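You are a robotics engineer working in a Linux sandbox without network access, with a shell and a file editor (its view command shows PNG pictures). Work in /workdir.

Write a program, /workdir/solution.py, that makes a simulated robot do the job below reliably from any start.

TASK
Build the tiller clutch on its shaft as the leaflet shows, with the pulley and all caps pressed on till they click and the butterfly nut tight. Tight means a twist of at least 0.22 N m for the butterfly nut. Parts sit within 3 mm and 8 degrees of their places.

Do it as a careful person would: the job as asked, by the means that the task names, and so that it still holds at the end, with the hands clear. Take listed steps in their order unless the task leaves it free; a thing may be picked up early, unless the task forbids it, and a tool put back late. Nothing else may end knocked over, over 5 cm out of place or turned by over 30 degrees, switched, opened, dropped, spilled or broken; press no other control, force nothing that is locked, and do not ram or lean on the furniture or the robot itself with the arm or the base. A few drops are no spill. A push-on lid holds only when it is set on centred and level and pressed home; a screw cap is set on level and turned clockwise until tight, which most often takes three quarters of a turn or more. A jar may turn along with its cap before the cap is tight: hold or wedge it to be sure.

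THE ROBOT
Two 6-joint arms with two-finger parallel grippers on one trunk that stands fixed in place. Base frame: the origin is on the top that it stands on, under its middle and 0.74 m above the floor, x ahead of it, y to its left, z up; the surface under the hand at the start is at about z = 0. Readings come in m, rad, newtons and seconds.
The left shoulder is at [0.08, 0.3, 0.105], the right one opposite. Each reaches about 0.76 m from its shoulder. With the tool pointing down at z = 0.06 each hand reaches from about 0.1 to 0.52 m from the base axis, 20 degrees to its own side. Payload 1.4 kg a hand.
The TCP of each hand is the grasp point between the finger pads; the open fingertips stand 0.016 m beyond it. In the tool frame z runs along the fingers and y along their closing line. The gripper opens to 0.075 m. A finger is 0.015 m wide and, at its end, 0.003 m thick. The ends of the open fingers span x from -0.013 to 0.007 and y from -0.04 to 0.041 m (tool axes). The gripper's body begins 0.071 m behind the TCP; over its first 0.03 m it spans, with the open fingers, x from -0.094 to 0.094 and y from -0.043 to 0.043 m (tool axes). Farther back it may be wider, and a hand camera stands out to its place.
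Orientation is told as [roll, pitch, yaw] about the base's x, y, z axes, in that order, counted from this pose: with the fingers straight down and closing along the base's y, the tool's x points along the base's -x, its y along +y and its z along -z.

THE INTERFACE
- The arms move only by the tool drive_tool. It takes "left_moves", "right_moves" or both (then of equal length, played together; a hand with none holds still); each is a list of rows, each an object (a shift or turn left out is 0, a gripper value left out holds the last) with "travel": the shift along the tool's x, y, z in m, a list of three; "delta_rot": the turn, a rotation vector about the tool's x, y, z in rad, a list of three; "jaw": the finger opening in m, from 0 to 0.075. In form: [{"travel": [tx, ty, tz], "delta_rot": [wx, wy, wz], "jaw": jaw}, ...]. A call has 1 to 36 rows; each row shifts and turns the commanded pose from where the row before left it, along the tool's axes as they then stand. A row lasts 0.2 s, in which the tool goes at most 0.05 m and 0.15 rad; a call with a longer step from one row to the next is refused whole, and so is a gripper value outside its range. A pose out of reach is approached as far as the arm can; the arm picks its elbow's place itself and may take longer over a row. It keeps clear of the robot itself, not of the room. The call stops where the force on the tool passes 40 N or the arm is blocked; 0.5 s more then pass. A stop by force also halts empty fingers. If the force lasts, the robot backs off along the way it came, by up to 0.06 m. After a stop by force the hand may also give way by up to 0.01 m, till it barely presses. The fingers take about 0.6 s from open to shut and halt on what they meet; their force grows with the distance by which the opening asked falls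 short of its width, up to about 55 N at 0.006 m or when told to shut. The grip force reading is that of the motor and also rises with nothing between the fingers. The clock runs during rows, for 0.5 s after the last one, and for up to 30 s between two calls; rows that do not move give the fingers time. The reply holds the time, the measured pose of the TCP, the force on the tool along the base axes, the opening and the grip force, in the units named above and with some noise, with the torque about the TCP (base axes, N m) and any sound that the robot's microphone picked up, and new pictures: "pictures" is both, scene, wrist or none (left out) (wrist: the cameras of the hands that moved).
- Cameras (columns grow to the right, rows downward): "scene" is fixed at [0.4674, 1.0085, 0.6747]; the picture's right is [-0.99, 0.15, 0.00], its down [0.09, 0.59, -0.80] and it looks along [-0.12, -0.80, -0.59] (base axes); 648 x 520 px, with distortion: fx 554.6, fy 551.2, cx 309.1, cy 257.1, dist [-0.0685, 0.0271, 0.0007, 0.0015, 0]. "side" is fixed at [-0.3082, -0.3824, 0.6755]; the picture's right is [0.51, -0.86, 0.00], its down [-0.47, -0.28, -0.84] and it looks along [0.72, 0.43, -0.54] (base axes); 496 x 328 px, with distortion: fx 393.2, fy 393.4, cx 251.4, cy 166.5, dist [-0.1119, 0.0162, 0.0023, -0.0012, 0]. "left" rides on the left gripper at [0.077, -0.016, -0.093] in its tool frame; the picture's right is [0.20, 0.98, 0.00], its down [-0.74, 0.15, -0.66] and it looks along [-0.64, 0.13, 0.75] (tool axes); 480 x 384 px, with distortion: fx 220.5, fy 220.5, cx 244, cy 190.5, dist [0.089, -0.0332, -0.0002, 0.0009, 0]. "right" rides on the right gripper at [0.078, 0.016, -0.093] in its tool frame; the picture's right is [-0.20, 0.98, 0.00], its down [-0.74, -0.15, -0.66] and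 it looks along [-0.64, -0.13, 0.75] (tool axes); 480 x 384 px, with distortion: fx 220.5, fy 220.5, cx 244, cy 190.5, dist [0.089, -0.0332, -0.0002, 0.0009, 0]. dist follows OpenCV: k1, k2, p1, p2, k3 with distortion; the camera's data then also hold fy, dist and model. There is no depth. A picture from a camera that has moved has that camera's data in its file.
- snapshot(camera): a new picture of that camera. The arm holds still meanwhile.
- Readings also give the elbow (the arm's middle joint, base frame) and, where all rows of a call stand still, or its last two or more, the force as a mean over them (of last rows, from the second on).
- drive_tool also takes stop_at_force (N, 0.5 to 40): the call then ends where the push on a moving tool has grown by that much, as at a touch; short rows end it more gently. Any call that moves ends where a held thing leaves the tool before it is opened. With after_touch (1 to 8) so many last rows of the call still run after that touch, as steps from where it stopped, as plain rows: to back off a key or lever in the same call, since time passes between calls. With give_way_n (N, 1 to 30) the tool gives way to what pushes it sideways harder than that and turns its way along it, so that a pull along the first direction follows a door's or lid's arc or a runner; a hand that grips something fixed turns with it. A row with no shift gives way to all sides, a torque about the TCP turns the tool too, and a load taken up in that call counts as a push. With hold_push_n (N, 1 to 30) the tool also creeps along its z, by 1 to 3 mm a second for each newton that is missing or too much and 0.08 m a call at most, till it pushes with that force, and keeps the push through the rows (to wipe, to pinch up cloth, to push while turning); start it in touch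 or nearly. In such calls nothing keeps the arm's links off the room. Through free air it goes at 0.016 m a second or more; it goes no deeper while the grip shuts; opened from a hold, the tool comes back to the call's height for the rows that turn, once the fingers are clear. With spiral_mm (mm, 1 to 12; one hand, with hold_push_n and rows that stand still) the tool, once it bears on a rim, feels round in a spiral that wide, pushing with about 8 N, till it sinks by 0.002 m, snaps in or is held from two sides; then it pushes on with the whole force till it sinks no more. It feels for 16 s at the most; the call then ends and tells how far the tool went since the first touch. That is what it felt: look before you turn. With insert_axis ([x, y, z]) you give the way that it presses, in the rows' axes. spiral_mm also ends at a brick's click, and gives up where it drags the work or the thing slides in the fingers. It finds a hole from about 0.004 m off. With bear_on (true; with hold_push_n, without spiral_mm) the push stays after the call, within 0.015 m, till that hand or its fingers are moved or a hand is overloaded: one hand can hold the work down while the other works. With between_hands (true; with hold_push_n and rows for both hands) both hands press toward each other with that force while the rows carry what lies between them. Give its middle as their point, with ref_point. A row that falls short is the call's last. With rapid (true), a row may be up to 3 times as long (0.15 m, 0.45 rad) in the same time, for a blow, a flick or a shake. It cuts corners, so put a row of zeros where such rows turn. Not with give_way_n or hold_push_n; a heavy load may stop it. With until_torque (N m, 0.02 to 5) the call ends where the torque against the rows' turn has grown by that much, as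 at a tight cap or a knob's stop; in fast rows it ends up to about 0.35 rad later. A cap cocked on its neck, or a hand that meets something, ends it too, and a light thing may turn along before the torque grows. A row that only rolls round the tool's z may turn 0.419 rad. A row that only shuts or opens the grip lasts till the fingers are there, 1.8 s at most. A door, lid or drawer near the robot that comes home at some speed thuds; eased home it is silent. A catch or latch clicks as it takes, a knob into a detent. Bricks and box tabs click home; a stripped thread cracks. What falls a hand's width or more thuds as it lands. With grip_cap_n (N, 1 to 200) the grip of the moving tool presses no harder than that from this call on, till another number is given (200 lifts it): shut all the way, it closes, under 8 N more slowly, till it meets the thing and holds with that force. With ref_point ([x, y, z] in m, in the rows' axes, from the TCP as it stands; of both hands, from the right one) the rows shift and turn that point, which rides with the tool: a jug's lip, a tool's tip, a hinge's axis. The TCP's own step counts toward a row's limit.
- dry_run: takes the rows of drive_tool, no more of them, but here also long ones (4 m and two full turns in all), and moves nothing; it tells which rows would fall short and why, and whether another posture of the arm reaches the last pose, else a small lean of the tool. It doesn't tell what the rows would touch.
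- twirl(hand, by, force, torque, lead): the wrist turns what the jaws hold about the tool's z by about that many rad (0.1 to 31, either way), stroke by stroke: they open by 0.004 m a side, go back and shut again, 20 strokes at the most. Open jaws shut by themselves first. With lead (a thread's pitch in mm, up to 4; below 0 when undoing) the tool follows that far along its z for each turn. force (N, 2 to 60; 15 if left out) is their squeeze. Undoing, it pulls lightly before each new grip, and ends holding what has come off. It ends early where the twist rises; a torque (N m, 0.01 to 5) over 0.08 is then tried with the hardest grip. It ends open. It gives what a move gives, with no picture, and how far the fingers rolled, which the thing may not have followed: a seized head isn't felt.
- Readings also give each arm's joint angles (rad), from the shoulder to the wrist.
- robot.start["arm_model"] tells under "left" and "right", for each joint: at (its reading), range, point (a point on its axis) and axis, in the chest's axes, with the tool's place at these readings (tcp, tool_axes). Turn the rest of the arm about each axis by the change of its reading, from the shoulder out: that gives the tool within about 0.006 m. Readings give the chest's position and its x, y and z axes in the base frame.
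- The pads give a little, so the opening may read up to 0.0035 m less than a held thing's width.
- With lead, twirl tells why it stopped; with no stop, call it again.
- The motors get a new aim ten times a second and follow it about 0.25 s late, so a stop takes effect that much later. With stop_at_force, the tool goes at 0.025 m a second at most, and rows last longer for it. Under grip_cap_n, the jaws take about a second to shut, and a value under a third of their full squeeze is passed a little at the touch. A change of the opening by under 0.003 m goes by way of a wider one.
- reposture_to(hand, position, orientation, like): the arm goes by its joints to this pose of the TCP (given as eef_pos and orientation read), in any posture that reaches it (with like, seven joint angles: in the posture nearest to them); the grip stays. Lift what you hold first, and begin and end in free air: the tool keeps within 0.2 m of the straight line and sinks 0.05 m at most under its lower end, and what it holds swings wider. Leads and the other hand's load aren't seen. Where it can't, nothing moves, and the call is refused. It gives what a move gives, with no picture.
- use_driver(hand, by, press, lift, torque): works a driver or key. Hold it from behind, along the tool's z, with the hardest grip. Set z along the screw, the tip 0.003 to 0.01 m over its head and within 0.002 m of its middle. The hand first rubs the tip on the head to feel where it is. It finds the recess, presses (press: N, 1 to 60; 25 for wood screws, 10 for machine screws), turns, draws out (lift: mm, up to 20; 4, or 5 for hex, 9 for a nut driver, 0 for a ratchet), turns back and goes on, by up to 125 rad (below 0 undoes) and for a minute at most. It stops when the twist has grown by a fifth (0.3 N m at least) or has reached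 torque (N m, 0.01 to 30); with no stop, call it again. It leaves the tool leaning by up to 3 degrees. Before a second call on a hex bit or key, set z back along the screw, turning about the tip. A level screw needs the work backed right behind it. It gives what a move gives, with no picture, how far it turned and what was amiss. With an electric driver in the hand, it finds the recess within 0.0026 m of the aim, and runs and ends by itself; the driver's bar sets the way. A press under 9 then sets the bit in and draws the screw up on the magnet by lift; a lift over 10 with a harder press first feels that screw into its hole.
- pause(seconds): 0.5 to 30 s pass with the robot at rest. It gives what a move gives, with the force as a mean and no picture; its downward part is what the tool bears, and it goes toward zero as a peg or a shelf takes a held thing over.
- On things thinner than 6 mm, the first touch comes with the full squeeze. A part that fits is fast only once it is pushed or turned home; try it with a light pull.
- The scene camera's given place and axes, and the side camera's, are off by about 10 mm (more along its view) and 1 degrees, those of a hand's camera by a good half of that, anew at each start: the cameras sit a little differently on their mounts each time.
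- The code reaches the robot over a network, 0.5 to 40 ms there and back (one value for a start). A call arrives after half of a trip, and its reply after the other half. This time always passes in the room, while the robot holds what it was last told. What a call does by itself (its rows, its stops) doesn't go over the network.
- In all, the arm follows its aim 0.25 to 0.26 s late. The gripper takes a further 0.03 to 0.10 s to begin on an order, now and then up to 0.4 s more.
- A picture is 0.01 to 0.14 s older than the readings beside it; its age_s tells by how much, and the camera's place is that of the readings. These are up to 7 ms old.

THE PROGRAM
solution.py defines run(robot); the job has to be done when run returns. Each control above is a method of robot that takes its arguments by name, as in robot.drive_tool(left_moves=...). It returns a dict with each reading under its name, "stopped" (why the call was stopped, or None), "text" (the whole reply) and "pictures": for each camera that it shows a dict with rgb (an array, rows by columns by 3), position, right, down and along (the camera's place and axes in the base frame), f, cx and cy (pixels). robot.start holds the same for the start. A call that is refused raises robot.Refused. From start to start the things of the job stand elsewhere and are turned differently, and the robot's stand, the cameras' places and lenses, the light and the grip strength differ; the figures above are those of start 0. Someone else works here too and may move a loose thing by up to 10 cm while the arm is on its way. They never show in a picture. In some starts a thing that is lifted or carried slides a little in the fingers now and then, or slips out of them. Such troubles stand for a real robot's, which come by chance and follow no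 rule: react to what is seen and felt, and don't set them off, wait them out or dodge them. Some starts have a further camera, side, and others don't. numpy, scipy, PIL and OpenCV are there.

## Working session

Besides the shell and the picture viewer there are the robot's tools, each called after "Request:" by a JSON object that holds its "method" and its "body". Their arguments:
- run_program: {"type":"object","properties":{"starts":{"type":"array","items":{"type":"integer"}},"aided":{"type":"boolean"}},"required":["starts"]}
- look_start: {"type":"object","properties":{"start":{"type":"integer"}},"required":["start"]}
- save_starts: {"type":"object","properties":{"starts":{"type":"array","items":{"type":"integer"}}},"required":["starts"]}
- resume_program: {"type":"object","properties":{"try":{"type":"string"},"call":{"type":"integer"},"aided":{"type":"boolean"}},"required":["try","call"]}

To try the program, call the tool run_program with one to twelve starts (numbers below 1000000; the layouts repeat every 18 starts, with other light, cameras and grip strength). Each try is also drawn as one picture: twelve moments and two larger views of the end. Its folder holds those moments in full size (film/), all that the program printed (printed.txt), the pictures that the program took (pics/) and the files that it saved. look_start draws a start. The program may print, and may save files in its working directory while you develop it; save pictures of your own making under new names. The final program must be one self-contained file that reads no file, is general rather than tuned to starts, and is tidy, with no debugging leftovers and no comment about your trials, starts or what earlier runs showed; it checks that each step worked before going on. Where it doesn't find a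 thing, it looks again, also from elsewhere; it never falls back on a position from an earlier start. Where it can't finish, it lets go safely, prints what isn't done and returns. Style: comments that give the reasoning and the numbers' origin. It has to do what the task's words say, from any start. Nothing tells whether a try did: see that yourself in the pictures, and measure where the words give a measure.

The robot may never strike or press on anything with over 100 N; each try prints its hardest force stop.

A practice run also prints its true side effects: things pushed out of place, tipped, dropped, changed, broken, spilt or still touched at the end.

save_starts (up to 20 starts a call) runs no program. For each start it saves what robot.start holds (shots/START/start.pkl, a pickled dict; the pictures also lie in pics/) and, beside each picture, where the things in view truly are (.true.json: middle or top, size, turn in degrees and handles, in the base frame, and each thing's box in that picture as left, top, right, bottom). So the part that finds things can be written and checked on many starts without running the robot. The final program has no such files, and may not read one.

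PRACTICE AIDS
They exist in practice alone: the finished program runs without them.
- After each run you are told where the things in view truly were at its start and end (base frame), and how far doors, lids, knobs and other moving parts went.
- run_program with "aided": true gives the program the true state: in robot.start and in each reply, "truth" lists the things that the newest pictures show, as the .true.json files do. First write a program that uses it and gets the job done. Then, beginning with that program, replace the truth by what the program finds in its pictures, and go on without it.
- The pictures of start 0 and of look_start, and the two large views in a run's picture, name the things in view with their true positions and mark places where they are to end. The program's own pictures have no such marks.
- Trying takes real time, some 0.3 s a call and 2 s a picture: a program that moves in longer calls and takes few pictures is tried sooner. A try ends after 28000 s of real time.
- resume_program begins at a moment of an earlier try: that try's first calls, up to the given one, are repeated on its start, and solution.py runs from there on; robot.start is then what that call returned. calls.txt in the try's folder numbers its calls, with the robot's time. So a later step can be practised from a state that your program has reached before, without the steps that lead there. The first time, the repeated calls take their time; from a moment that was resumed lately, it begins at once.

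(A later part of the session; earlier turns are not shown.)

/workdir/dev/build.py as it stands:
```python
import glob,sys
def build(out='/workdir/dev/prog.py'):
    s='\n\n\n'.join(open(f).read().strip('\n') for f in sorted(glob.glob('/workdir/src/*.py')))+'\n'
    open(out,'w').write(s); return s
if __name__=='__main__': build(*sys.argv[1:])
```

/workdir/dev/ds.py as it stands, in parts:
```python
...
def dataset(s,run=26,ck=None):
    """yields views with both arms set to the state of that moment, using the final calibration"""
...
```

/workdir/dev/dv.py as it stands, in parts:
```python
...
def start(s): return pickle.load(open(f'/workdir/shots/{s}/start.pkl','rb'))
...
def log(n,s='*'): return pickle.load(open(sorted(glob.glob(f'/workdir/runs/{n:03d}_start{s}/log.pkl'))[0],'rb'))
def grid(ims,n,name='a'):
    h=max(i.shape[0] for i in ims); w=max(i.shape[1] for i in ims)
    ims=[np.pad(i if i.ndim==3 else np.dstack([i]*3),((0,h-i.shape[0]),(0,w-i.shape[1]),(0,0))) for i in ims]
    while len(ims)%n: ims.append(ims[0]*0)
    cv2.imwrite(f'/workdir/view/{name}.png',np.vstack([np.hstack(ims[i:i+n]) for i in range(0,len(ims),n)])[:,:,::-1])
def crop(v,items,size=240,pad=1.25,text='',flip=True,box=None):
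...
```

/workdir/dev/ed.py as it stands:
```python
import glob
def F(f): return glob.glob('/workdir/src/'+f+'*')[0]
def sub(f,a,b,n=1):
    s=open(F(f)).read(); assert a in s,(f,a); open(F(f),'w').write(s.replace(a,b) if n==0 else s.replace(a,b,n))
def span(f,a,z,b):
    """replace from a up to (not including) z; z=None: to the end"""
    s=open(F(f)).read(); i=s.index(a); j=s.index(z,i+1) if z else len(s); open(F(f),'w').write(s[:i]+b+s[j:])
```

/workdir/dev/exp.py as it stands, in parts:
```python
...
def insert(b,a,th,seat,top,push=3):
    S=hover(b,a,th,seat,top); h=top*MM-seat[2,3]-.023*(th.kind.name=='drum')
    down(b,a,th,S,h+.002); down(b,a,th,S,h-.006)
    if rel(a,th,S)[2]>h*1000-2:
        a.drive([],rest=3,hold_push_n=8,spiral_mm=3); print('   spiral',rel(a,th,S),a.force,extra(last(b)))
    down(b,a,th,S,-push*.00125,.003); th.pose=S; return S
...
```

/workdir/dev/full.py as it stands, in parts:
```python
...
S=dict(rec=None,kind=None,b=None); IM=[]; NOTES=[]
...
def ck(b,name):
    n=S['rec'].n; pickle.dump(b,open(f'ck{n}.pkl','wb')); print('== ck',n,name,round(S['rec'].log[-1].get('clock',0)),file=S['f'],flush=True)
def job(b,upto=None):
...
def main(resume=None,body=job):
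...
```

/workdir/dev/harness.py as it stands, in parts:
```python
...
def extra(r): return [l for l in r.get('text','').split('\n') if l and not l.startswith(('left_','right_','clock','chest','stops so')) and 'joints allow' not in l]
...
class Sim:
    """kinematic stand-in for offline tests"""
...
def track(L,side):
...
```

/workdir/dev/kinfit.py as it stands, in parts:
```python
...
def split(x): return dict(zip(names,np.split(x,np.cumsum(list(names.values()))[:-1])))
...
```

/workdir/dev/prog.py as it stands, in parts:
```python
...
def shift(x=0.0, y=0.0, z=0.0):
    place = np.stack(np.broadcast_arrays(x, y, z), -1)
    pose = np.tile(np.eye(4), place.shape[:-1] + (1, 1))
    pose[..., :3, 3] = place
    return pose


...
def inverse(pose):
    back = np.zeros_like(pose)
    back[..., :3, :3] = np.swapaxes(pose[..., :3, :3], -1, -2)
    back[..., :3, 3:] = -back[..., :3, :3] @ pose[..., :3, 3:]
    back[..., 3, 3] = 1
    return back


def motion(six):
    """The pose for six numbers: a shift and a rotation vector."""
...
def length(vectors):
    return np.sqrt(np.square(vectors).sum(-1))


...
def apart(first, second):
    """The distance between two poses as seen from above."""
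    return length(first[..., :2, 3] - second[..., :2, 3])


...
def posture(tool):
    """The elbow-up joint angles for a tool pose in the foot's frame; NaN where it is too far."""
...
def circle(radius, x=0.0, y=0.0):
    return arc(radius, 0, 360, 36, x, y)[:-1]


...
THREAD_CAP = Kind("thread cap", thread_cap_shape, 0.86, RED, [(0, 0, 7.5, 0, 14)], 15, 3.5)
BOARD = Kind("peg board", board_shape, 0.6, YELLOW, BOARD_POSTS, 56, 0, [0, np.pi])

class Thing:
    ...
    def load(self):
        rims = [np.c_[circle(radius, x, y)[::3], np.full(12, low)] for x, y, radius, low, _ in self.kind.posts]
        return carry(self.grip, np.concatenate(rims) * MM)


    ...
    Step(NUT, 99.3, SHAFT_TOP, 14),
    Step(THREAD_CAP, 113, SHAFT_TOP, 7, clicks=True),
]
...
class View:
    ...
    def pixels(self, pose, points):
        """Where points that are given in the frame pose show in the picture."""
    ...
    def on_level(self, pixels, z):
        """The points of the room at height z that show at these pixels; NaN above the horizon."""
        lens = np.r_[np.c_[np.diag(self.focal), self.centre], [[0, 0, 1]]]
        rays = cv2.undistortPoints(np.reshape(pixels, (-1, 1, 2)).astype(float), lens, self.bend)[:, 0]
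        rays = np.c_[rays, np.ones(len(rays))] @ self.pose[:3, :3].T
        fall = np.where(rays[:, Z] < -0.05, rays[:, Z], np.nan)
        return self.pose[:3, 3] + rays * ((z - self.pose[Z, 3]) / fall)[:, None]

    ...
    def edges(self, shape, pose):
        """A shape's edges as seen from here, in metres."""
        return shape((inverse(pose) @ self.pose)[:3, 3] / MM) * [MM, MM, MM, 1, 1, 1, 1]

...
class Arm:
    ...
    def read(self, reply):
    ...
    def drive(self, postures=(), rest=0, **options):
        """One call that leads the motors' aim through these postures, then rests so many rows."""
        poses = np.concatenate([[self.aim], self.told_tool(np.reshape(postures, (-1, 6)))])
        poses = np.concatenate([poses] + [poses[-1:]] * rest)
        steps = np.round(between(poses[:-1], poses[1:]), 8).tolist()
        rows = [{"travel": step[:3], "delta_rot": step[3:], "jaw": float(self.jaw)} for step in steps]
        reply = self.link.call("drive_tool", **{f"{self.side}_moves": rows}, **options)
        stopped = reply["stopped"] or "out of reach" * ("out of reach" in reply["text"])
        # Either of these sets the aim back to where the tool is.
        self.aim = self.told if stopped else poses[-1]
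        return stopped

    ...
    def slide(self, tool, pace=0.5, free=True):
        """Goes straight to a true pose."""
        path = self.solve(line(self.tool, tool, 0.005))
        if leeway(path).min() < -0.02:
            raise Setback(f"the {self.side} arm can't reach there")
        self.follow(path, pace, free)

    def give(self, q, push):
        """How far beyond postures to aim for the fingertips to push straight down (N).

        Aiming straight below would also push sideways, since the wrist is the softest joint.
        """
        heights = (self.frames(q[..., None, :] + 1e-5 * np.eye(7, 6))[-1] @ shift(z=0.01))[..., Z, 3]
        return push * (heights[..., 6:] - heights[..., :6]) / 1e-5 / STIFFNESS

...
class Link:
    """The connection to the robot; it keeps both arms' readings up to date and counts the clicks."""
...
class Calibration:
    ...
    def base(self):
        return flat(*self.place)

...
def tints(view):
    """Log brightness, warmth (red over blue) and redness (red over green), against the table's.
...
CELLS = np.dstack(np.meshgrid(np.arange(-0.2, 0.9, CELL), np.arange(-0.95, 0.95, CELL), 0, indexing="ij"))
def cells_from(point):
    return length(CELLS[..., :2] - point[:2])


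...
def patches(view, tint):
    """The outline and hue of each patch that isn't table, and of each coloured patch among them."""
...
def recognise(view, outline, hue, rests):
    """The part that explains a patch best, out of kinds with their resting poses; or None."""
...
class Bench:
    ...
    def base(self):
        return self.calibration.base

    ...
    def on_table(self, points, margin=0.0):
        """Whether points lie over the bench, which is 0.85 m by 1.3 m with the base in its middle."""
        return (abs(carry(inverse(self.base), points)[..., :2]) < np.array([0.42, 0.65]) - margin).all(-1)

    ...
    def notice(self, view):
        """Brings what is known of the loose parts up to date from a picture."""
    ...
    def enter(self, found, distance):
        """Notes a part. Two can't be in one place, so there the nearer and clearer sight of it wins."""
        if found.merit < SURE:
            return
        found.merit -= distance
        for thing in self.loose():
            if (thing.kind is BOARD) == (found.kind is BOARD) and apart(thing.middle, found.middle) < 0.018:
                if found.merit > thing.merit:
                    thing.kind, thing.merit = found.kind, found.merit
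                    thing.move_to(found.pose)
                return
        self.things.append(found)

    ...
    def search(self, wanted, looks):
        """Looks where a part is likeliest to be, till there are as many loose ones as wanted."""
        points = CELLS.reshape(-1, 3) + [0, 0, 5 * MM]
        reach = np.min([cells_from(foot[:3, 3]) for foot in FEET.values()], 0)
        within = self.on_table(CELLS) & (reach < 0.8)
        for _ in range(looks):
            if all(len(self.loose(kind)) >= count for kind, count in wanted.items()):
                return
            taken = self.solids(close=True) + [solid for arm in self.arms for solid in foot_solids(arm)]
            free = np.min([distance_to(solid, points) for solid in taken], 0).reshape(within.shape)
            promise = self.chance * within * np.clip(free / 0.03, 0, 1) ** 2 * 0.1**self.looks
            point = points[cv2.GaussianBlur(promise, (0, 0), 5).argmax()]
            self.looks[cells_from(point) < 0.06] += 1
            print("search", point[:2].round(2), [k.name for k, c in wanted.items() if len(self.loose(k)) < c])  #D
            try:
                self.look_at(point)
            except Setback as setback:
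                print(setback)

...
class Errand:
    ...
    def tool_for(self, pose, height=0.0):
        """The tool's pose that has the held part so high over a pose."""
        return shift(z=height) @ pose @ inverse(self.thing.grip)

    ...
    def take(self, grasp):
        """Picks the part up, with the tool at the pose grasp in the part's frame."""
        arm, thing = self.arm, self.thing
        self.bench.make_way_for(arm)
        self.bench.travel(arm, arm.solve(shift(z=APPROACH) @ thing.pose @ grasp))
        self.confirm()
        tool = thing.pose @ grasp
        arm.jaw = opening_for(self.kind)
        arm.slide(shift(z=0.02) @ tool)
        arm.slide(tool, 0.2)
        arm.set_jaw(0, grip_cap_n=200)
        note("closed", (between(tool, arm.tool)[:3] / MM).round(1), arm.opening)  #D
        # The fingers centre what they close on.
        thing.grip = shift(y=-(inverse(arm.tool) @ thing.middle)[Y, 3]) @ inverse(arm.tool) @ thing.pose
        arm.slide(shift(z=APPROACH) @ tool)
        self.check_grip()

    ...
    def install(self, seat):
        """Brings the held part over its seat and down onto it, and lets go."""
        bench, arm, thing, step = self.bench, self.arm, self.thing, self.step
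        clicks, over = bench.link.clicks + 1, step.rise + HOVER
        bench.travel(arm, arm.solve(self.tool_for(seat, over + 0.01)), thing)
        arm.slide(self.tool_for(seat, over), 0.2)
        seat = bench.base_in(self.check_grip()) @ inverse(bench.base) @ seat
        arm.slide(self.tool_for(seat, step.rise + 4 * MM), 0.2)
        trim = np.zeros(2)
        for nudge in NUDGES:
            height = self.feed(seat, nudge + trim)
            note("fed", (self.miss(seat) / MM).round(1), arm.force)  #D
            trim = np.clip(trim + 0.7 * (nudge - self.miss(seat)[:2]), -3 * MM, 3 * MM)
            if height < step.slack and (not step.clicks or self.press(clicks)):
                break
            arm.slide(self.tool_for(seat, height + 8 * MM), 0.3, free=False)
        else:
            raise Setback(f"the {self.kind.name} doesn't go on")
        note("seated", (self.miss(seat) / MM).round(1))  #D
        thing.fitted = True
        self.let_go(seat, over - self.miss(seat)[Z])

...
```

View /workdir/view/a.png

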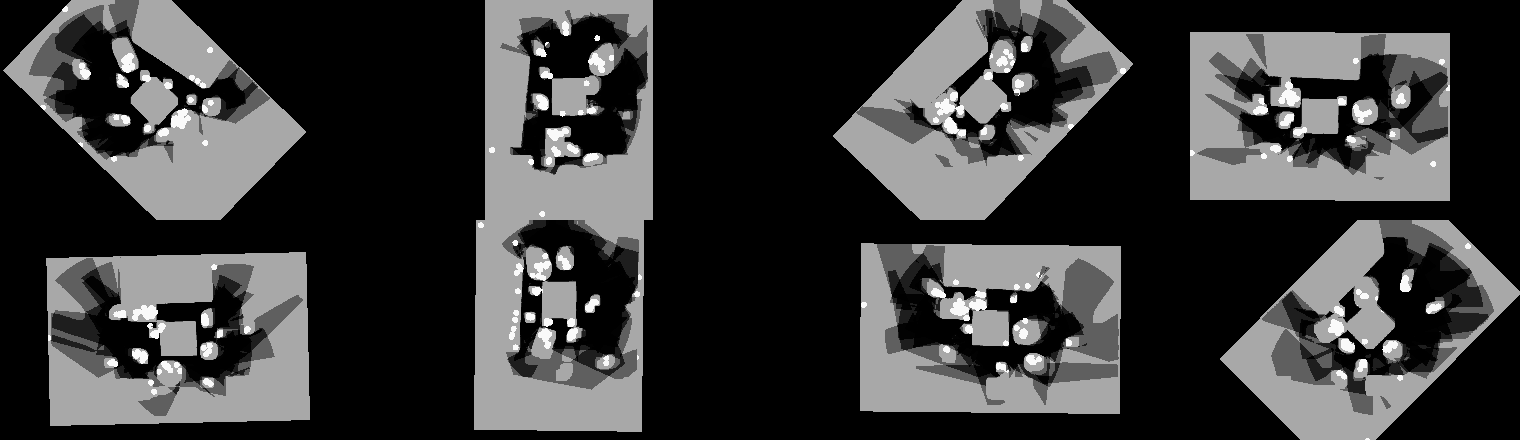

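```bash
cd /workdir && cat > dev/t14.py <<'EOF'
from ds import *
ims=[]
for s in (36,38,42,46,50):
    b,V,T=dataset(s); n=Bench(Sim(start(0))); b.rests,b.chance,b.looks=n.rests,n.chance,n.looks; E=[]; old=b.enter
    def enter(f,d):
        if f.merit>SURE: E.append((f.kind,f.middle,crop(v,[(f.kind.shape,f.pose)],150,2.5,f'{s} {f.kind.name[:4]} {f.merit:.2f} {d:.2f}')))
        old(f,d)
    b.enter=enter
    for v in V: b.notice(v)
    for k,m,im in E:
        P=np.array([e[1][:2,3] for e in E if e[0] is k and apart(e[1],m)<.04])
        if length(np.median(P,0)-m[:2,3])>.007: ims.append(im)
grid(ims[:20],10)
EOF
python3 dev/t14.py
```

```text
(no output)
```

View /workdir/view/a.png

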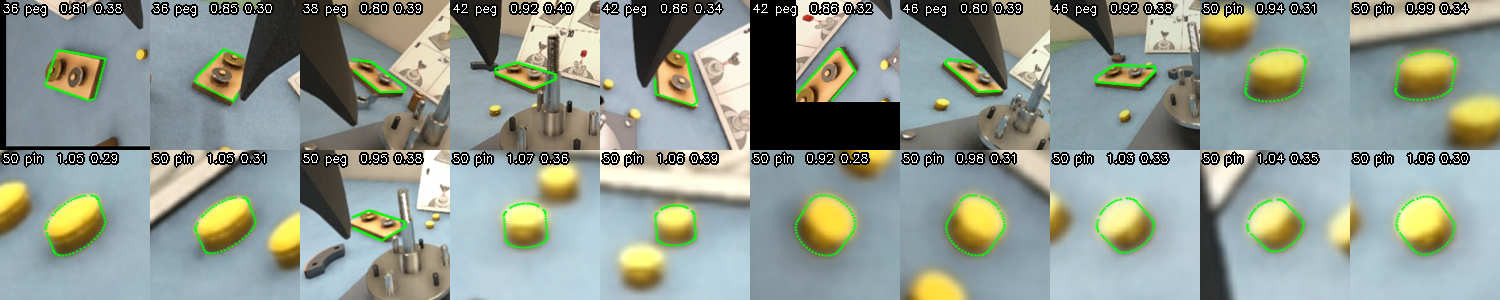

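```bash
cd /workdir && python3 - <<'EOF'
import sys; sys.path.insert(0,'/workdir/dev')
from ed import *
sub('27','board_shape, 0.6,','board_shape, 0.75,')
sub('70','''            if (thing.kind is BOARD) == (found.kind is BOARD) and apart(thing.middle, found.middle) < 0.018:''','''            room = max(0.018, 0.8 * min(thing.kind.width, found.kind.width))
            if (thing.kind is BOARD) == (found.kind is BOARD) and apart(thing.middle, found.middle) < room:''')
sub('70','''        within = self.on_table(CELLS) & (reach < 0.8)''','''        within = (self.on_table(CELLS, 0.03) & (reach < 0.8)) * np.exp(-((cells_from(self.base[:3, 3]) / 0.35) ** 2))''')
EOF
python3 dev/build.py && cat > solution.py <<'EOF'
import sys; sys.path.insert(0,'/workdir/dev')
import full
run=full.main()
EOF
```

```text
(no output)
```

Request:
{"method": "run_program", "body": {"starts": [29,40], "aided": true}}

```text
start 29: the program ran to its end; ended at 813 s after 425 calls; force stops 0; side effects: none; picture: runs/032_start29/film.png
truly, at the start (base frame, m): clutch shoe middle [0.196, 0.214, 0.007], turned -21.0 degrees; clutch shoe middle [0.432, 0.045, 0.007], turned 177.0 degrees; clutch shoe middle [0.232, 0.436, 0.007], turned -96.0 degrees; thrust washer middle [0.398, 0.227, 0.023], turned -104.0 degrees; bearing sleeve middle [0.422, -0.181, 0.014], turned 136.0 degrees; clutch drum middle [0.309, -0.168, 0.025], turned -88.0 degrees; top washer middle [0.385, 0.173, 0.023], turned -104.0 degrees; pin cap middle [0.251, 0.325, 0.005], turned 177.0 degrees; pin cap middle [0.332, 0.314, 0.005], turned 143.0 degrees; pin cap middle [0.181, 0.136, 0.005], turned 150.0 degrees; belt pulley middle [0.424, -0.274, 0.009], turned -19.0 degrees; butterfly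 nut middle [0.211, -0.202, 0.011], turned 60.0 degrees; thread cap middle [0.219, -0.065, 0.007], turned 87.0 degrees; washer peg board middle [0.391, 0.2, 0.014], turned -104.0 degrees; clutch leaflet middle [0.594, 0.173, 0.133], turned -94.0 degrees
truly, at the end (base frame, m): clutch shoe middle [0.281, 0.033, 0.052], turned -145.0 degrees; clutch shoe middle [0.332, 0.038, 0.052], turned -24.0 degrees; clutch shoe middle [0.302, 0.08, 0.052], turned 94.0 degrees; thrust washer middle [0.305, 0.05, 0.067], turned 175.0 degrees; bearing sleeve middle [0.305, 0.05, 0.083], turned 164.0 degrees; clutch drum middle [0.305, 0.051, 0.071], turned -73.0 degrees; top washer middle [0.305, 0.049, 0.098], turned -135.0 degrees; pin cap middle [0.272, 0.05, 0.063], turned 47.0 degrees; pin cap middle [0.321, 0.021, 0.063], turned 101.0 degrees; pin cap middle [0.321, 0.079, 0.063], turned -144.0 degrees; belt pulley middle [0.305, 0.051, 0.081], turned 37.0 degrees; butterfly nut middle [0.305, 0.05, 0.11], turned -159.0 degrees; thread cap middle [0.305, 0.05, 0.122], turned 52.0 degrees; washer peg board middle [0.39, 0.2, 0.014], turned -105.0 degrees
397 the right arm can't reach there
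DONE clicks 5

start 40: the program ran to its end; ended at 266 s after 121 calls; force stops 0; side effects: none; picture: runs/032_start40/film.png
truly, at the start (base frame, m): clutch shoe middle [0.284, 0.216, 0.007], turned 61.0 degrees; clutch shoe middle [0.144, 0.291, 0.007], turned 177.0 degrees; clutch shoe middle [0.341, 0.36, 0.007], turned 178.0 degrees; thrust washer middle [0.399, 0.248, 0.023], turned -94.0 degrees; bearing sleeve middle [0.223, 0.157, 0.014], turned -23.0 degrees; clutch drum middle [0.327, -0.175, 0.025], turned -142.0 degrees; top washer middle [0.395, 0.193, 0.023], turned -94.0 degrees; pin cap middle [0.385, 0.353, 0.005], turned 172.0 degrees; pin cap middle [0.468, 0.221, 0.005], turned -34.0 degrees; pin cap middle [0.381, -0.058, 0.005], turned -39.0 degrees; belt pulley middle [0.389, -0.35, 0.009], turned -102.0 degrees; butterfly nut middle [0.188, -0.102, 0.011], turned -80.0 degrees; thread cap middle [0.216, -0.324, 0.007], turned -164.0 degrees; washer peg board middle [0.397, 0.22, 0.014], turned -94.0 degrees; clutch leaflet middle [0.609, 0.08, 0.133], turned -92.0 degrees
truly, at the end (base frame, m): clutch shoe middle [0.332, 0.038, 0.052], turned -25.0 degrees; clutch shoe middle [0.144, 0.291, 0.007], turned 177.0 degrees; clutch shoe middle [0.281, 0.033, 0.052], turned -145.0 degrees; thrust washer middle [0.399, 0.248, 0.023], turned -94.0 degrees; bearing sleeve middle [0.223, 0.157, 0.014], turned -23.0 degrees; clutch drum middle [0.327, -0.175, 0.025], turned -142.0 degrees; top washer middle [0.395, 0.193, 0.023], turned -94.0 degrees; pin cap middle [0.385, 0.353, 0.005], turned 172.0 degrees; pin cap middle [0.468, 0.221, 0.005], turned -34.0 degrees; pin cap middle [0.381, -0.058, 0.005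], turned -39.0 degrees; belt pulley middle [0.3, -0.355, 0.009], turned -98.0 degrees; butterfly nut middle [0.188, -0.102, 0.011], turned -80.0 degrees; thread cap middle [0.216, -0.324, 0.007], turned -164.0 degrees; washer peg board middle [0.397, 0.22, 0.014], turned -94.0 degrees; clutch leaflet middle [0.609, 0.08, 0.133], turned -92.0 degrees
121 GAVE UP the shoe is out of reach
```

```bash
cd /workdir && cat > dev/nv.py <<'EOF'
from dv import *
# usage: nv.py run_start tag lo hi
N=[]
for d in sys.argv[1].split(','):
    for f in sorted(glob.glob(f'/workdir/runs/{d}/notes.pkl')): N+=pickle.load(open(f,'rb'))
tag=sys.argv[2] if len(sys.argv)>2 else 'all'; lo,hi=(int(sys.argv[3]),int(sys.argv[4])) if len(sys.argv)>4 else (0,1e9)
ims=[n[6] for n in N if (tag=='all' or n[1] in tag) and lo<=n[0]<=hi]; grid(ims[:60],min(10,len(ims)))
EOF
python3 dev/nv.py 032_start29; sed 's/  */ /g; s/\[ /[/g' runs/032_start29/trace.txt | grep -v -E 'seated|confirm' | cut -c1-130
```

```text
0 ! leaflet 0.509879685026811 {'scene': np.float64(0.6876914417606885), 'side': np.float64(0.7151881389502025)}
== ck 35 bearings 0
35 ! search [0.43 -0.26] ['shoe', 'pulley']
37 ! search [0.34 -0.14] ['shoe', 'drum', 'pulley']
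39 ! search [0.24 0.42] ['shoe', 'drum']
42 ! search [0.4 -0.11] ['drum']
45 ! search [0.27 -0.13] ['drum']
== ck 47 shoe 0
 47 plan shoe left 2.4 0.1 [0.18 0.22] 
 53 closed [1.9 -0.1 2. ] 0.0633 T[196 214 7] y-22 t0
 55 grip [0.9 -0.1 -0.2 0. 0.7 -1. ] 0.72 T[199 213 53] y-22 t1
 58 grip [-0.2 0.1 0.4 -0.1 0.4 -0.2] 0.66 T[280 34 84] y-145 t0
 58 base [0.1 -0.1 -0.5 -0.2 0.1 0.1] 0.65 
 62 fed [0.2 -0.3 0.2] [-0.8 -0.9 4.1] T[281 33 52] y-145 t1
 66 base [-0.1 0.2 -0.4 -0. 0.1 0. ] 0.64 
 66 verify [-0.2 -0.2 0.5 0.2 -0.3 0.3] 0.53 T[281 33 52] y-145 t0
== ck 66 shoe 0
 66 plan shoe left 3.5 0.2 [0.25 0.47] 
 72 closed [0.5 0.2 -1.3] 0.0633 T[231 436 7] y-96 t0
 74 grip [0.3 -0.5 0.6 -0.3 -0. 0.1] 0.76 T[230 436 46] y-96 t0
 77 grip [0. 0. 0.3 -0.1 0.4 0. ] 0.69 T[301 78 83] y94 t1
 77 base [-0.1 0.2 -0.5 -0. 0.1 0. ] 0.67 
 79 fed [0.8 -1.9 19.1] [0.6 -1.5 4.3] T[303 78 72] y94 t1
 83 fed [0.3 -0.2 -0.4] [-0.3 -0.4 3.9] T[302 80 52] y94 t0
 87 base [-0.6 -0.3 -0.5 0. 0.3 0. ] 0.64 
 87 verify [0.3 -0.1 0.2 -0.4 -0. 0.1] 0.53 T[302 80 52] y94 t0
== ck 87 shoe 0
 87 plan shoe left 10.3 0.2 [0.47 0.04] 
 92 closed [0.7 0.2 -0.4] 0.0633 T[432 44 7] y177 t0
 94 grip [-0.4 -0.4 -2.4 -0.2 -0.8 -0. ] 0.75 T[430 46 45] y177 t1
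 100 plan shoe left 3.2 0.2 [0.2 0.05] 
 105 closed [0.5 1.4 0.2] 0.0633 T[170 37 7] y-159 t0
 107 grip [1.2 -0.3 -0.2 -0.1 0.9 -0.5] 0.79 T[169 40 48] y-159 t0
 110 grip [-0.1 0.1 0.2 -0.2 0.3 -0.4] 0.67 T[330 40 83] y-25 t1
 110 base [-0.1 -0.7 -1.1 -0.1 0.2 -0.2] 0.5 
 114 fed [-0.1 0.2 0.8] [0.7 -0.2 3.1] T[332 38 52] y-24 t1
 118 base [0.8 -0.2 -0.6 -0.2 0.1 -0.1] 0.58 
 118 verify [-0.4 0.1 0.1 -0.1 0. 0.5] 0.44 T[332 38 52] y-24 t0
== ck 118 pin cap 0
 118 plan pin cap left 2.4 0.2 [0.35 0.31] 
 123 closed [0.5 0.3 1.3] 0.0128 T[332 315 5] y143 t0
 125 grip [0.8 -0. -0.1 -0. 0.2 0. ] 0.94 T[330 314 51] y143 t0
 128 grip [0.2 0. -0.2 -0. 0.3 0. ] 0.95 T[321 20 83] y102 t1
 128 base [0.1 -0.1 -0.7 -0.1 0.1 -0.2] 0.57 
 131 fed [0.7 -1.3 1. ] [1.3 -0.8 1.4] T[322 21 65] y102 t1
 138 base [-0.2 -0.4 -0.8 -0.2 0.2 -0.1] 0.6 
 138 verify [0.1 -0.1 1.3 -0.1 0. -0.1] 0.84 T[321 21 63] y101 t0
== ck 138 pin cap 0
 138 plan pin cap left 2.5 0.1 [0.19 0.14] 
 143 closed [-0.4 -0. -0.9] 0.0128 T[181 136 5] y149 t0
 145 grip [0.4 -0.6 -0.5 0.3 0.3 -0. ] 0.92 T[180 137 48] y149 t0
 148 grip [0.1 0. -0.1 0.1 0.1 -0. ] 0.92 T[322 80 82] y-144 t1
 148 base [-0.9 -1. -0.6 -0.2 0.1 -0.1] 0.57 
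 150 fed [0.3 0.1 4.2] [2.4 -0.4 2. ] T[321 78 67] y-144 t1
 157 base [-0.8 -0.4 -0.5 0. 0.1 -0.2] 0.57 
 157 verify [0.2 0.1 2.3 -0.1 0.1 -0.2] 0.77 T[321 79 63] y-144 t0
== ck 157 pin cap 0
 157 plan pin cap left 2.5 0.0 [0.26 0.32] 
 162 closed [-1.9 -1. 0.3] 0.0128 T[252 324 5] y178 t0
 164 grip [1. 0.2 -0.1 -0. 0.2 -0. ] 0.93 T[249 326 51] y178 t0
 167 grip [0.1 0.1 -0.2 -0. 0.1 -0. ] 0.85 T[272 50 82] y47 t0
 167 base [0.3 0.4 -0.7 0. 0.1 0.2] 0.71 
 170 fed [-0.3 -0.6 0.8] [-0.2 -1.1 5.1] T[272 50 64] y47 t1
 176 base [-0.7 0.2 -0.2 0.1 0.2 -0. ] 0.71 
 176 verify [0.3 -0.3 1.9 0.1 0. -0. ] 0.75 T[272 50 63] y47 t0
== ck 176 thrust washer 0
 176 plan thrust washer left 3.4 0.3 [0.41 0.22] 
 181 closed [0.2 -0.3 0.3] 0.0327 T[398 226 23] y-104 t1
 183 grip [0.2 -1. -0.7 0.2 0.7 0.1] 0.78 T[396 227 64] y-104 t1
 186 grip [0.3 -0. -0.2 -0.2 0.2 0. ] 0.71 T[305 51 138] y178 t0
 186 base [-0.5 -0.6 -0.7 -0. 0. 0.1] 0.69 
 194 fed [0.4 -0.2 0.6] [-0.2 -0.2 0. ] T[305 50 68] y178 t0
 198 base [-0.5 -0.6 -0.6 -0.1 0.1 0.2] 0.73 
 198 verify [0.7 0. 2.3 0.6 0.4 0.2] 0.47 T[305 50 68] y178 t0
== ck 198 bearing sleeve 0
 198 plan bearing sleeve right 2.8 0.3 [0.42 -0.19] 
 204 closed [-1.1 0.7 1.2] 0.0188 T[422 -180 14] y135 t0
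 206 grip [1.1 0.2 -1. -0. -0.2 -0. ] 0.82 T[420 -180 55] y136 t1
 209 grip [0.1 0. 0. 0.2 -0.3 -0.1] 0.74 T[305 49 152] y168 t0
 209 base [0.1 1.3 0.3 0.2 -0.1 0.2] 0.67 
 215 fed [0.9 -0. -0.7] [1.1 2.4 2.6] T[305 50 83] y168 t0
 219 base [0.1 1. 0.2 0.1 0. 0. ] 0.66 
 219 verify [0.1 -0.5 -0.6 0.1 -0.2 -0. ] 0.54 T[305 50 83] y168 t0
== ck 219 drum 0
 219 plan drum right 2.8 0.4 [0.38 -0.1 ] 
 224 closed [1.3 0.4 0.4] 0.0296 T[377 -99 25] y-85 t0
 226 grip [0.3 0.1 -0.7 -0.3 0.4 -0.1] 0.71 T[371 -103 57] y-85 t4
 229 grip [-0. -0. 0. 0. 0. -0.] 0.72 T[302 47 155] y-70 t1
 229 base [0.9 1.1 1.3 0.3 -0.1 -0.1] 0.7 
 237 fed [0.2 0.2 -1.2] [0.7 1.7 -2.3] T[304 51 71] y-70 t0
 241 base [0.3 0.4 0.3 0.2 0.1 -0.2] 0.48 
 241 verify [-0.7 1.4 -2.2 2.1 -0.1 -0.3] 0.43 T[304 51 71] y-70 t0
== ck 241 pulley 0
 241 plan pulley right 3.2 0.3 [0.42 -0.28] 
 246 closed [-1.8 -0.2 0.2] 0.0541 T[424 -275 9] y-19 t0
 248 grip [-0.3 0.1 0.5 -0.1 0.1 0. ] 0.75 T[421 -275 49] y-19 t1
 251 grip [-0.2 0. 0.1 -0.1 0.1 -0.1] 0.78 T[304 50 140] y40 t0
 251 base [0.5 0.5 0.4 0.1 -0.1 0.1] 0.72 
 257 fed [-0.4 -0.4 0.3] [1.6 2.9 1. ] T[304 51 81] y40 t0
 262 base [0.5 0.2 0.3 0.1 -0. -0. ] 0.62 
 262 verify [0.6 0.9 0. -0.2 0.1 0.9] 0.66 T[304 51 81] y40 t0
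== ck 262 top washer 0
 262 plan top washer left 3.9 0.3 [0.4 0.17] 
 268 closed [-0.9 -1.3 -0.8] 0.0261 T[384 172 23] y-103 t3
 270 grip [-0.3 -0.7 -0.4 0.7 0.5 0. ] 0.71 T[382 174 64] y-102 t3
 273 grip [-0.1 -0.4 -0.4 0.2 0.3 0. ] 0.69 T[306 50 139] y-127 t2
 273 base [-0.2 -0.6 -0.7 -0.1 0.1 0. ] 0.7 
 278 fed [0.1 -0.1 0.2] [1.8 -1.6 2.5] T[305 49 99] y-127 t2
 282 base [-0.4 -0.5 -0.6 -0.1 0.1 -0. ] 0.73 
 282 verify [0.5 0.1 4.1 0.1 0.1 0.1] 0.41 T[305 49 99] y-127 t0
== ck 282 butterfly nut 0
 282 plan butterfly nut right 3.3 0.3 [0.21 -0.2 ] 
 288 closed [0.5 1.1 0.4] 0.0168 T[210 -201 11] y60 t0
 290 grip [0.2 -0. -0.1 -0.2 0.4 -0. ] 0.66 T[211 -201 54] y60 t0
 293 grip [0.7 -0.1 -0.5 -0.2 -0.7 0.1] 0.68 T[305 50 150] y-60 t0
 293 base [-0.2 -0.6 -0.2 -0.1 0.1 0. ] 0.62 
 296 fed [-0.2 0.2 7.3] [2. 1.5 4.5] T[305 50 119] y-60 t0
 300 base [-0.4 -0.3 -0.5 -0.1 0. 0. ] 0.61 
 300 verify [-0.4 0.3 6.4 -0.4 -0.6 -0.4] 0.62 T[305 50 119] y-60 t0
== ck 300 tighten 0
 303 base [0. -0.4 -0.6 -0.1 0.1 0. ] 0.74 
 303 verify [0.1 0.3 8.2 0.2 0.1 0.1] 0.6 T[305 50 119] y-60 t0
 307 stroke 26 0.0365 [1. -0.2 2.4] [0.05 0.03 0.06] T[305 50 119] y116 t0
 312 stroke 26 0.0227 [-0.5 -1.5 2.8] [0.07 0. 0.02] stopped in row 25 (left hand): the held thing left the tool; T[305 50 118] y-
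 317 stroke 26 0.0168 [0.5 -2.6 3.5] [0.02 -0.03 0.08] T[305 50 117] y67 t0
 322 stroke 26 0.0168 [1.9 -2.9 5.6] [0.04 0.05 0.04] T[305 50 116] y-113 t0
 327 stroke 26 0.0168 [-0.4 -0.4 2.5] [-0.12 -0.1 0.05] T[305 50 115] y67 t0
 332 stroke 26 0.0168 [-0.3 -2.2 4.8] [0.02 0.01 0.08] T[305 50 115] y-113 t0
 337 stroke 26 0.0168 [0.7 -1.3 4.2] [0.04 0.01 0.06] T[305 50 114] y67 t0
 342 stroke 26 0.0168 [1.2 -1.9 4.5] [0. 0.02 0.06] T[305 50 113] y-113 t0
 347 stroke 26 0.0168 [-0.4 0. 3.2] [-0.06 -0.08 0.06] T[305 50 112] y67 t0
 352 stroke 26 0.0169 [0.5 -0.5 2.5] [-0.11 -0.07 0.07] T[305 50 112] y-112 t0
 357 stroke 26 0.0168 [-2.1 0.6 1.9] [-0.1 -0.12 0.07] T[305 50 111] y67 t0
 362 stroke 26 0.0169 [-0.2 -0.6 -0.1] [0.03 0.1 -0.04] stopped in row 25 (left hand): the torque grew by the amount T[305 50 110]
 367 stroke 26 0.0166 [1.4 -0.3 1.1] [0.01 0.05 -0.09] stopped in row 8 (left hand): the torque grew by the amount T[305 50 110] y
 372 base [-0.7 -0.9 -0.5 -0.1 0.1 -0. ] 0.79 
 372 verify [-0.2 0.5 -1.3 -0.2 0.1 81. ] 0.54 T[305 50 110] y-159 t0
== ck 372 thread cap 0
 372 plan thread cap right 2.9 0.3 [0.22 -0.07] 
 378 closed [-1.4 -3. 2.5] 0.0142 T[221 -67 7] y87 t2
 380 grip [0.1 0.1 0.4 -0.2 0.1 0. ] 0.97 T[219 -68 53] y87 t2
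 383 grip [-0.1 -0.1 0. -0.1 0.1 0. ] 0.97 T[305 52 143] y72 t2
 383 base [0.6 0.7 0.2 0.1 -0.1 0.1] 0.69 
 386 fed [3.8 6. 10.3] [0.8 1.2 2.5] T[308 56 131] y73 t3
 388 fed [1. 2.5 22.1] [0.6 1.9 0.5] T[306 52 143] y73 t2
 390 fed [1.1 0.8 33.3] [1.2 1.6 1.4] T[305 51 154] y72 t2
 392 fed [1.3 2.3 44. ] [1.7 0.7 1.9] T[306 51 164] y73 t2
 395 fed [0. 1.9 48.3] [1.6 0.6 1.2] T[304 51 169] y72 t2
 397 fed [-0.4 1.9 61.2] [1.4 2.5 1.7] T[304 51 182] y72 t2
397 ! the right arm can't reach there
 404 plan thread cap right 3.0 0.3 [0.34 -0.2 ] 
 409 closed [-0.2 0.6 0. ] 0.0139 T[338 -193 7] y44 t0
 411 grip [0.1 0.1 0.2 0. 0. -0. ] 0.97 T[338 -194 51] y44 t0
 414 grip [-0. -0. -0. 0.3 -0.1 -0. ] 0.97 T[306 47 142] y51 t1
 414 base [0.5 1. 0.4 0.1 -0.1 0.2] 0.7 
 417 fed [0.9 -0.1 1.7] [1.6 1. 3.2] T[305 50 123] y52 t0
 424 base [0.6 0.7 -0.1 0. -0.1 0.1] 0.69 
 424 verify [0.7 -0.4 1. 0. 0.2 -0.1] 0.91 T[305 50 122] y52 t0
== ck 424 done 0
```

View /workdir/view/a.png

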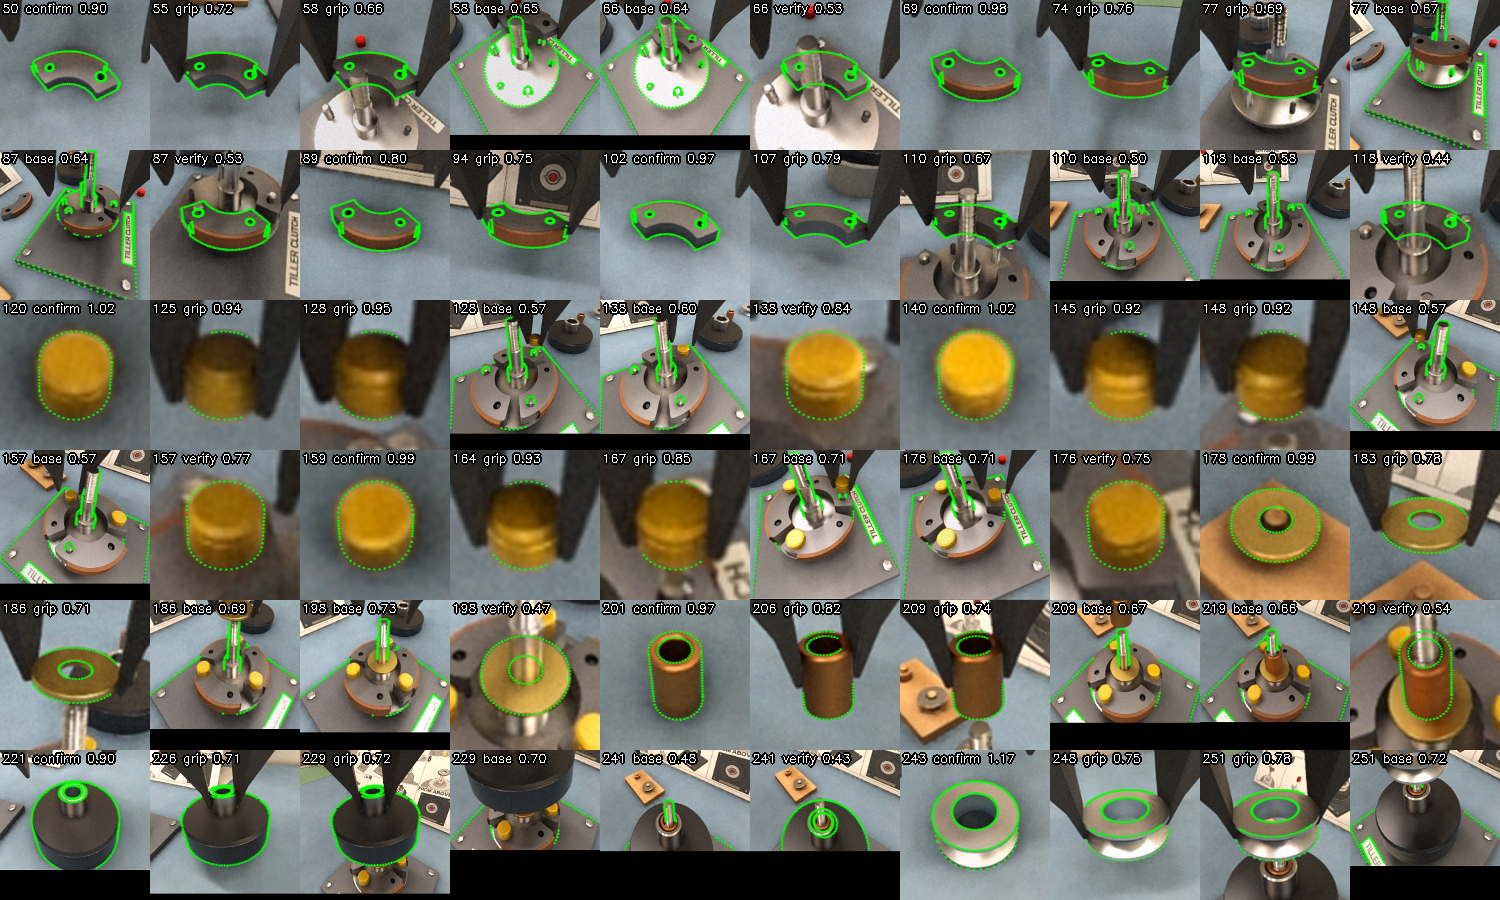

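```bash
cd /workdir && cat > dev/t15.py <<'EOF'
from harness import *
L=log(32,29); O=track(L,'right')
for o in O:
    i=int(o[-1])
    if 295<i<304 or 372<i<404: print(i,len(L[i]['args']['right_moves']),o[:6],(o[6:12]-o[:6])/DEG,[x[:150] for x in extra(L[i])])
for r in L:
    e=[x for x in extra(r) if not x.startswith(('heard','picture','New','new'))]
    if e and r['name']=='drive_tool': print(r['n'],[x[:120] for x in e])
print([k for k in L[5].keys()])
EOF
python3 dev/t15.py
```

```text
296 5 [ 0.76  0.45  1.34  1.24 -0.29  1.78] [-0.3  -0.13  1.45 -1.36 -0.26 -0.26] []
297 4 [ 0.76  0.45  1.34  1.24 -0.29  1.78] [-0.16 -0.21  0.24 -0.26 -0.05 -0.08] []
298 3 [ 0.76  0.45  1.34  1.24 -0.29  1.78] [-0.16 -0.21  0.24 -0.26 -0.05 -0.08] []
299 4 [ 0.76  0.45  1.21  1.36 -0.29  1.78] [-0.31  0.59 -0.31  0.41 -0.02 -0.4 ] []
301 17 [-0.58 -0.55  1.56  1.4   0.01  0.02] [-1.71 -0.35  0.13  0.47 -0.64 -1.67] []
374 16 [ 0.97 -0.04  2.08  0.77  0.03  0.06] [0.73 0.14 1.01 0.   0.2  0.37] []
376 4 [ 0.99 -0.01  2.15  0.68  0.01 -0.01] [ 0.72 -0.22  1.83 -0.48 -0.5   0.01] []
377 6 [ 0.99  0.01  2.22  0.58  0.01 -0.01] [ 0.95 -0.27  1.64 -0.08 -0.21  0.93] []
378 3 [ 0.99  0.02  2.22  0.58  0.01 -0.01] [ 0.95 -0.77  1.63 -0.09 -0.22  0.94] []
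379 5 [ 0.99 -0.05  2.09  0.77  0.01 -0.01] [ 1.1  -1.52  0.52  0.66  0.13  1.02] []
381 10 [0.98 0.55 0.91 1.36 0.08 0.24] [ 0.4  -0.79  2.57 -0.85 -0.2   0.06] []
382 6 [0.98 0.55 0.98 1.3  0.09 0.24] [ 0.39 -2.48  3.56 -1.61 -0.02 -0.  ] []
384 5 [0.98 0.53 1.03 1.25 0.09 0.23] [ 0.3  -2.77  3.99 -1.79 -0.33 -0.12] []
385 6 [0.98 0.51 1.09 1.2  0.08 0.23] [ 0.34 -1.79  2.12 -0.47 -0.27 -0.03] []
386 4 [0.98 0.5  1.12 1.17 0.08 0.23] [ 0.3  -1.31  2.96 -0.68 -0.27  0.2 ] []
387 5 [0.97 0.51 1.03 1.25 0.08 0.23] [ 0.42 -0.29  1.43  0.09 -0.05  0.57] []
388 5 [0.98 0.5  1.06 1.23 0.08 0.23] [ 0.66 -1.89  3.02 -0.83  0.2   0.57] []
389 5 [0.97 0.53 0.95 1.3  0.08 0.23] [ 0.36 -0.34  1.55  0.11  0.01  0.23] []
390 5 [0.97 0.51 0.99 1.29 0.08 0.23] [ 0.51 -1.83  2.77 -0.99  0.04  0.09] []
391 5 [0.98 0.55 0.87 1.37 0.08 0.23] [ 0.63 -0.6   2.04 -0.31  0.11  0.31] []
392 5 [0.98 0.54 0.91 1.35 0.08 0.23] [ 0.78 -2.06  3.02 -1.    0.09  0.83] []
393 5 [0.97 0.59 0.75 1.45 0.08 0.23] [ 0.52 -1.34  3.54 -1.11  0.14  0.55] []
394 7 [0.98 0.56 0.83 1.4  0.08 0.23] [ 0.85 -2.16  2.69 -0.65  0.35  0.82] []
395 6 [0.98 0.55 0.88 1.37 0.08 0.23] [ 0.81 -2.07  2.97 -1.01  0.28  0.54] []
396 5 [0.97 0.6  0.73 1.46 0.08 0.22] [ 0.42 -0.81  2.67 -0.48  0.08  0.12] []
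397 7 [0.98 0.57 0.78 1.44 0.08 0.23] [ 0.73 -2.47  3.95 -1.39  0.13  0.48] []
398 5 [0.98 0.57 0.75 1.44 0.08 0.23] [ 0.53 -1.59  3.21 -1.22 -0.08  0.26] []
399 11 [ 0.38 -0.    2.05  0.75  0.06  0.14] [ 0.22 -1.5   1.94 -0.46  0.07 -0.13] []
400 4 [0.38 0.04 2.15 0.62 0.06 0.14] [ 0.3  -0.39  2.18 -0.56  0.59  0.08] []
401 5 [0.38 0.07 2.19 0.57 0.06 0.14] [ 0.08 -0.16  2.01 -0.92  0.72 -0.14] []
402 3 [0.39 0.07 2.18 0.57 0.06 0.14] [ 0.22 -1.    1.57 -0.49  0.23  0.12] []
403 3 [0.38 0.07 2.18 0.57 0.06 0.14] [ 0.27 -1.    1.54 -0.46  0.34  0.17] []
312 ['stopped in row 25 (left hand): the held thing left the tool; the commanded pose is now the measured one']
362 ['stopped in row 25 (left hand): the torque grew by the amount asked; the commanded pose is now the measured one']
367 ['stopped in row 8 (left hand): the torque grew by the amount asked; the commanded pose is now the measured one']
['stopped', 'text', 'clock', 'left_eef_pos', 'left_orientation', 'left_contact_force', 'left_wrist_torque', 'left_opening', 'left_grip_force', 'left_joint angles', 'left_elbow', 'right_eef_pos', 'right_orientation', 'right_contact_force', 'right_wrist_torque', 'right_opening', 'right_grip_force', 'right_joint angles', 'right_elbow', "left joints allow a turn about the tool's z of", 'chest position', 'chest axes', 'truth', 'pictures', 'name', 'args', 'tag', 'n']
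```

```bash
cd /workdir && cat > dev/t15.py <<'EOF'
from harness import *
L=log(32,29)
for i in (300,301,302,303,311,312,313,361,362,363,367,368,373): print(i,L[i]['right_eef_pos'],L[i]['right_orientation'],L[i]['right_contact_force']) if 'right_eef_pos' in L[i] else 0
def track2(L,side):
    a=[x for x in Link(Sim(L[0])).arms if x.side==side][0]; C=a.told.copy(); O=[]
    for i,r in enumerate(L):
        rows=r['args'].get(side+'_moves')
        if side+'_eef_pos' in r: a.read(r)
        for w in rows or []: C=C@motion(w['travel']+w['delta_rot'])
        if r.get('stopped'): C=a.told
        if rows: O.append(np.r_[(posture(inverse(FEET[side])@C)-a.q)/DEG,i])
    return np.array(O)
print(track2(L,'right')[-46:-26:2])
EOF
python3 dev/t15.py; grep -l reposture runs/*/solution.py
```

```text
301 [0.2147, -0.4024, 0.3044] [0.006, -0.74, -0.606] [1.4, -0.1, 0.9]
302 [0.2143, -0.4028, 0.3044] [0.004, -0.741, -0.607] [0.0, -0.2, 0.4]
311 [0.214, -0.4028, 0.3035] [0.003, -0.738, -0.608] [0.2, 0.0, -0.4]
312 [0.214, -0.4028, 0.3035] [0.004, -0.738, -0.609] [-0.1, 1.4, -0.2]
313 [0.2141, -0.4027, 0.3035] [0.003, -0.738, -0.607] [0.1, -0.5, 0.3]
361 [0.2139, -0.4027, 0.3034] [0.003, -0.738, -0.607] [-0.9, 0.3, -0.2]
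362 [0.2139, -0.4027, 0.3034] [0.003, -0.738, -0.607] [-1.1, 0.2, -0.3]
363 [0.2139, -0.4027, 0.3034] [0.003, -0.738, -0.607] [-0.3, 0.0, 0.2]
367 [0.2139, -0.4027, 0.3034] [0.003, -0.738, -0.607] [0.0, -0.1, -0.5]
368 [0.2139, -0.4027, 0.3034] [0.003, -0.738, -0.607] [0.9, 1.3, 0.4]
373 [0.214, -0.4027, 0.3034] [0.003, -0.738, -0.607] [-0.5, -0.2, -0.4]
[[ -1.71  -0.35   0.13   0.47  -0.64  -1.67 301.  ]
 [  0.03   0.66   0.53  -0.62  -0.54  -0.59 376.  ]
 [  0.24   0.11   0.3   -0.19  -0.26   0.31 378.  ]
 [ -0.03   0.68  -0.51   0.17  -0.16  -0.3  381.  ]
 [ -0.15  -1.52   1.39  -1.02  -0.31  -0.48 384.  ]
 [ -0.15  -0.14   0.5    0.02  -0.26  -0.17 386.  ]
 [  0.21  -0.68   0.52  -0.11   0.21   0.2  388.  ]
 [  0.07  -0.52   0.06  -0.17   0.06  -0.28 390.  ]
 [  0.33  -0.63   0.08  -0.07   0.1    0.47 392.  ]
 [  0.41  -0.57  -0.58   0.46   0.36   0.45 394.  ]]
```

```bash
cd /workdir && python3 - <<'EOF'
import sys; sys.path.insert(0,'/workdir/dev')
from ed import *
sub('40','''        # Either of these sets the aim back to where the tool is.
        self.aim = self.told if stopped else poses[-1]
''','''        self.aim = poses[-1]
        # Either of these sets the aims of both arms back to where their tools are.
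        for arm in self.link.arms if stopped else ():
            arm.aim = arm.told
''')
sub('40','''    def give(self''','''    def settle(self, tool):
        """Goes slowly to a true pose in free air, and again while that leaves it over 2 mm off."""
        for _ in range(4):
            self.slide(tool, 0.2)
            if length((self.tool - tool)[:3, 3]) < 2 * MM:
                break

    def give(self''')
sub('85','''        arm.slide(shift(z=0.02) @ tool)
        arm.slide(tool, 0.2)''','''        arm.settle(shift(z=0.02) @ tool)
        arm.slide(tool, 0.2)''')
sub('85','arm.slide(self.tool_for(seat, step.rise + 4 * MM), 0.2)','arm.settle(self.tool_for(seat, step.rise + 4 * MM))')
sub('85','self.tool_for(seat, height + 8 * MM)','self.tool_for(seat, min(height, step.rise) + 8 * MM)')
sub('28','57.6','58.2'); sub('28','THREAD_CAP, 113, SHAFT_TOP, 7','THREAD_CAP, 114.5, SHAFT_TOP, 6')
s=open('/workdir/dev/full.py').read().replace("round(S['rec'].log[-1].get('clock',0))","round(max(r.get('clock',0) for r in S['rec'].log[-3:]))"); open('/workdir/dev/full.py','w').write(s)
EOF
cat > dev/t16.py <<'EOF'
from ds import *
b,V,T=dataset(29,32,35); ims=[]
for v in V:
    if v.n>48: break
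    if v.n<38: continue
    t=tints(v); im=v.rgb.copy()
    for o,h in patches(v,t):
        cv2.polylines(im,[np.int32(o)],True,(255,0,255))
        if cv2.contourArea(o)>1500 and np.isfinite(v.on_level(o.mean(0),0)).all():
            th=recognise(v,o,h,b.rests)
            if th: print(v.n,th.kind.name,th.merit); [cv2.circle(im,tuple(p),1,(0,255,0),-1) for p in np.int32(v.pixels(th.pose,v.edges(th.kind.shape,th.pose)[:,:3])).tolist()]
    ims.append(im[::-1,::-1])
grid([ims[i] for i in (0,2,3)],3)
EOF
python3 dev/t16.py
```

```text
39 drum 0.6884750175304749
39 pulley 1.1901203522595447
42 shoe 0.9196052308626332
45 drum 0.6129239035058833
45 pulley 0.10098614456771093
45 bearing sleeve 0.9260616677877903
45 drum 0.13249895336252362
45 bearing sleeve 0.9111147176467581
47 drum 0.8465450316883034
```

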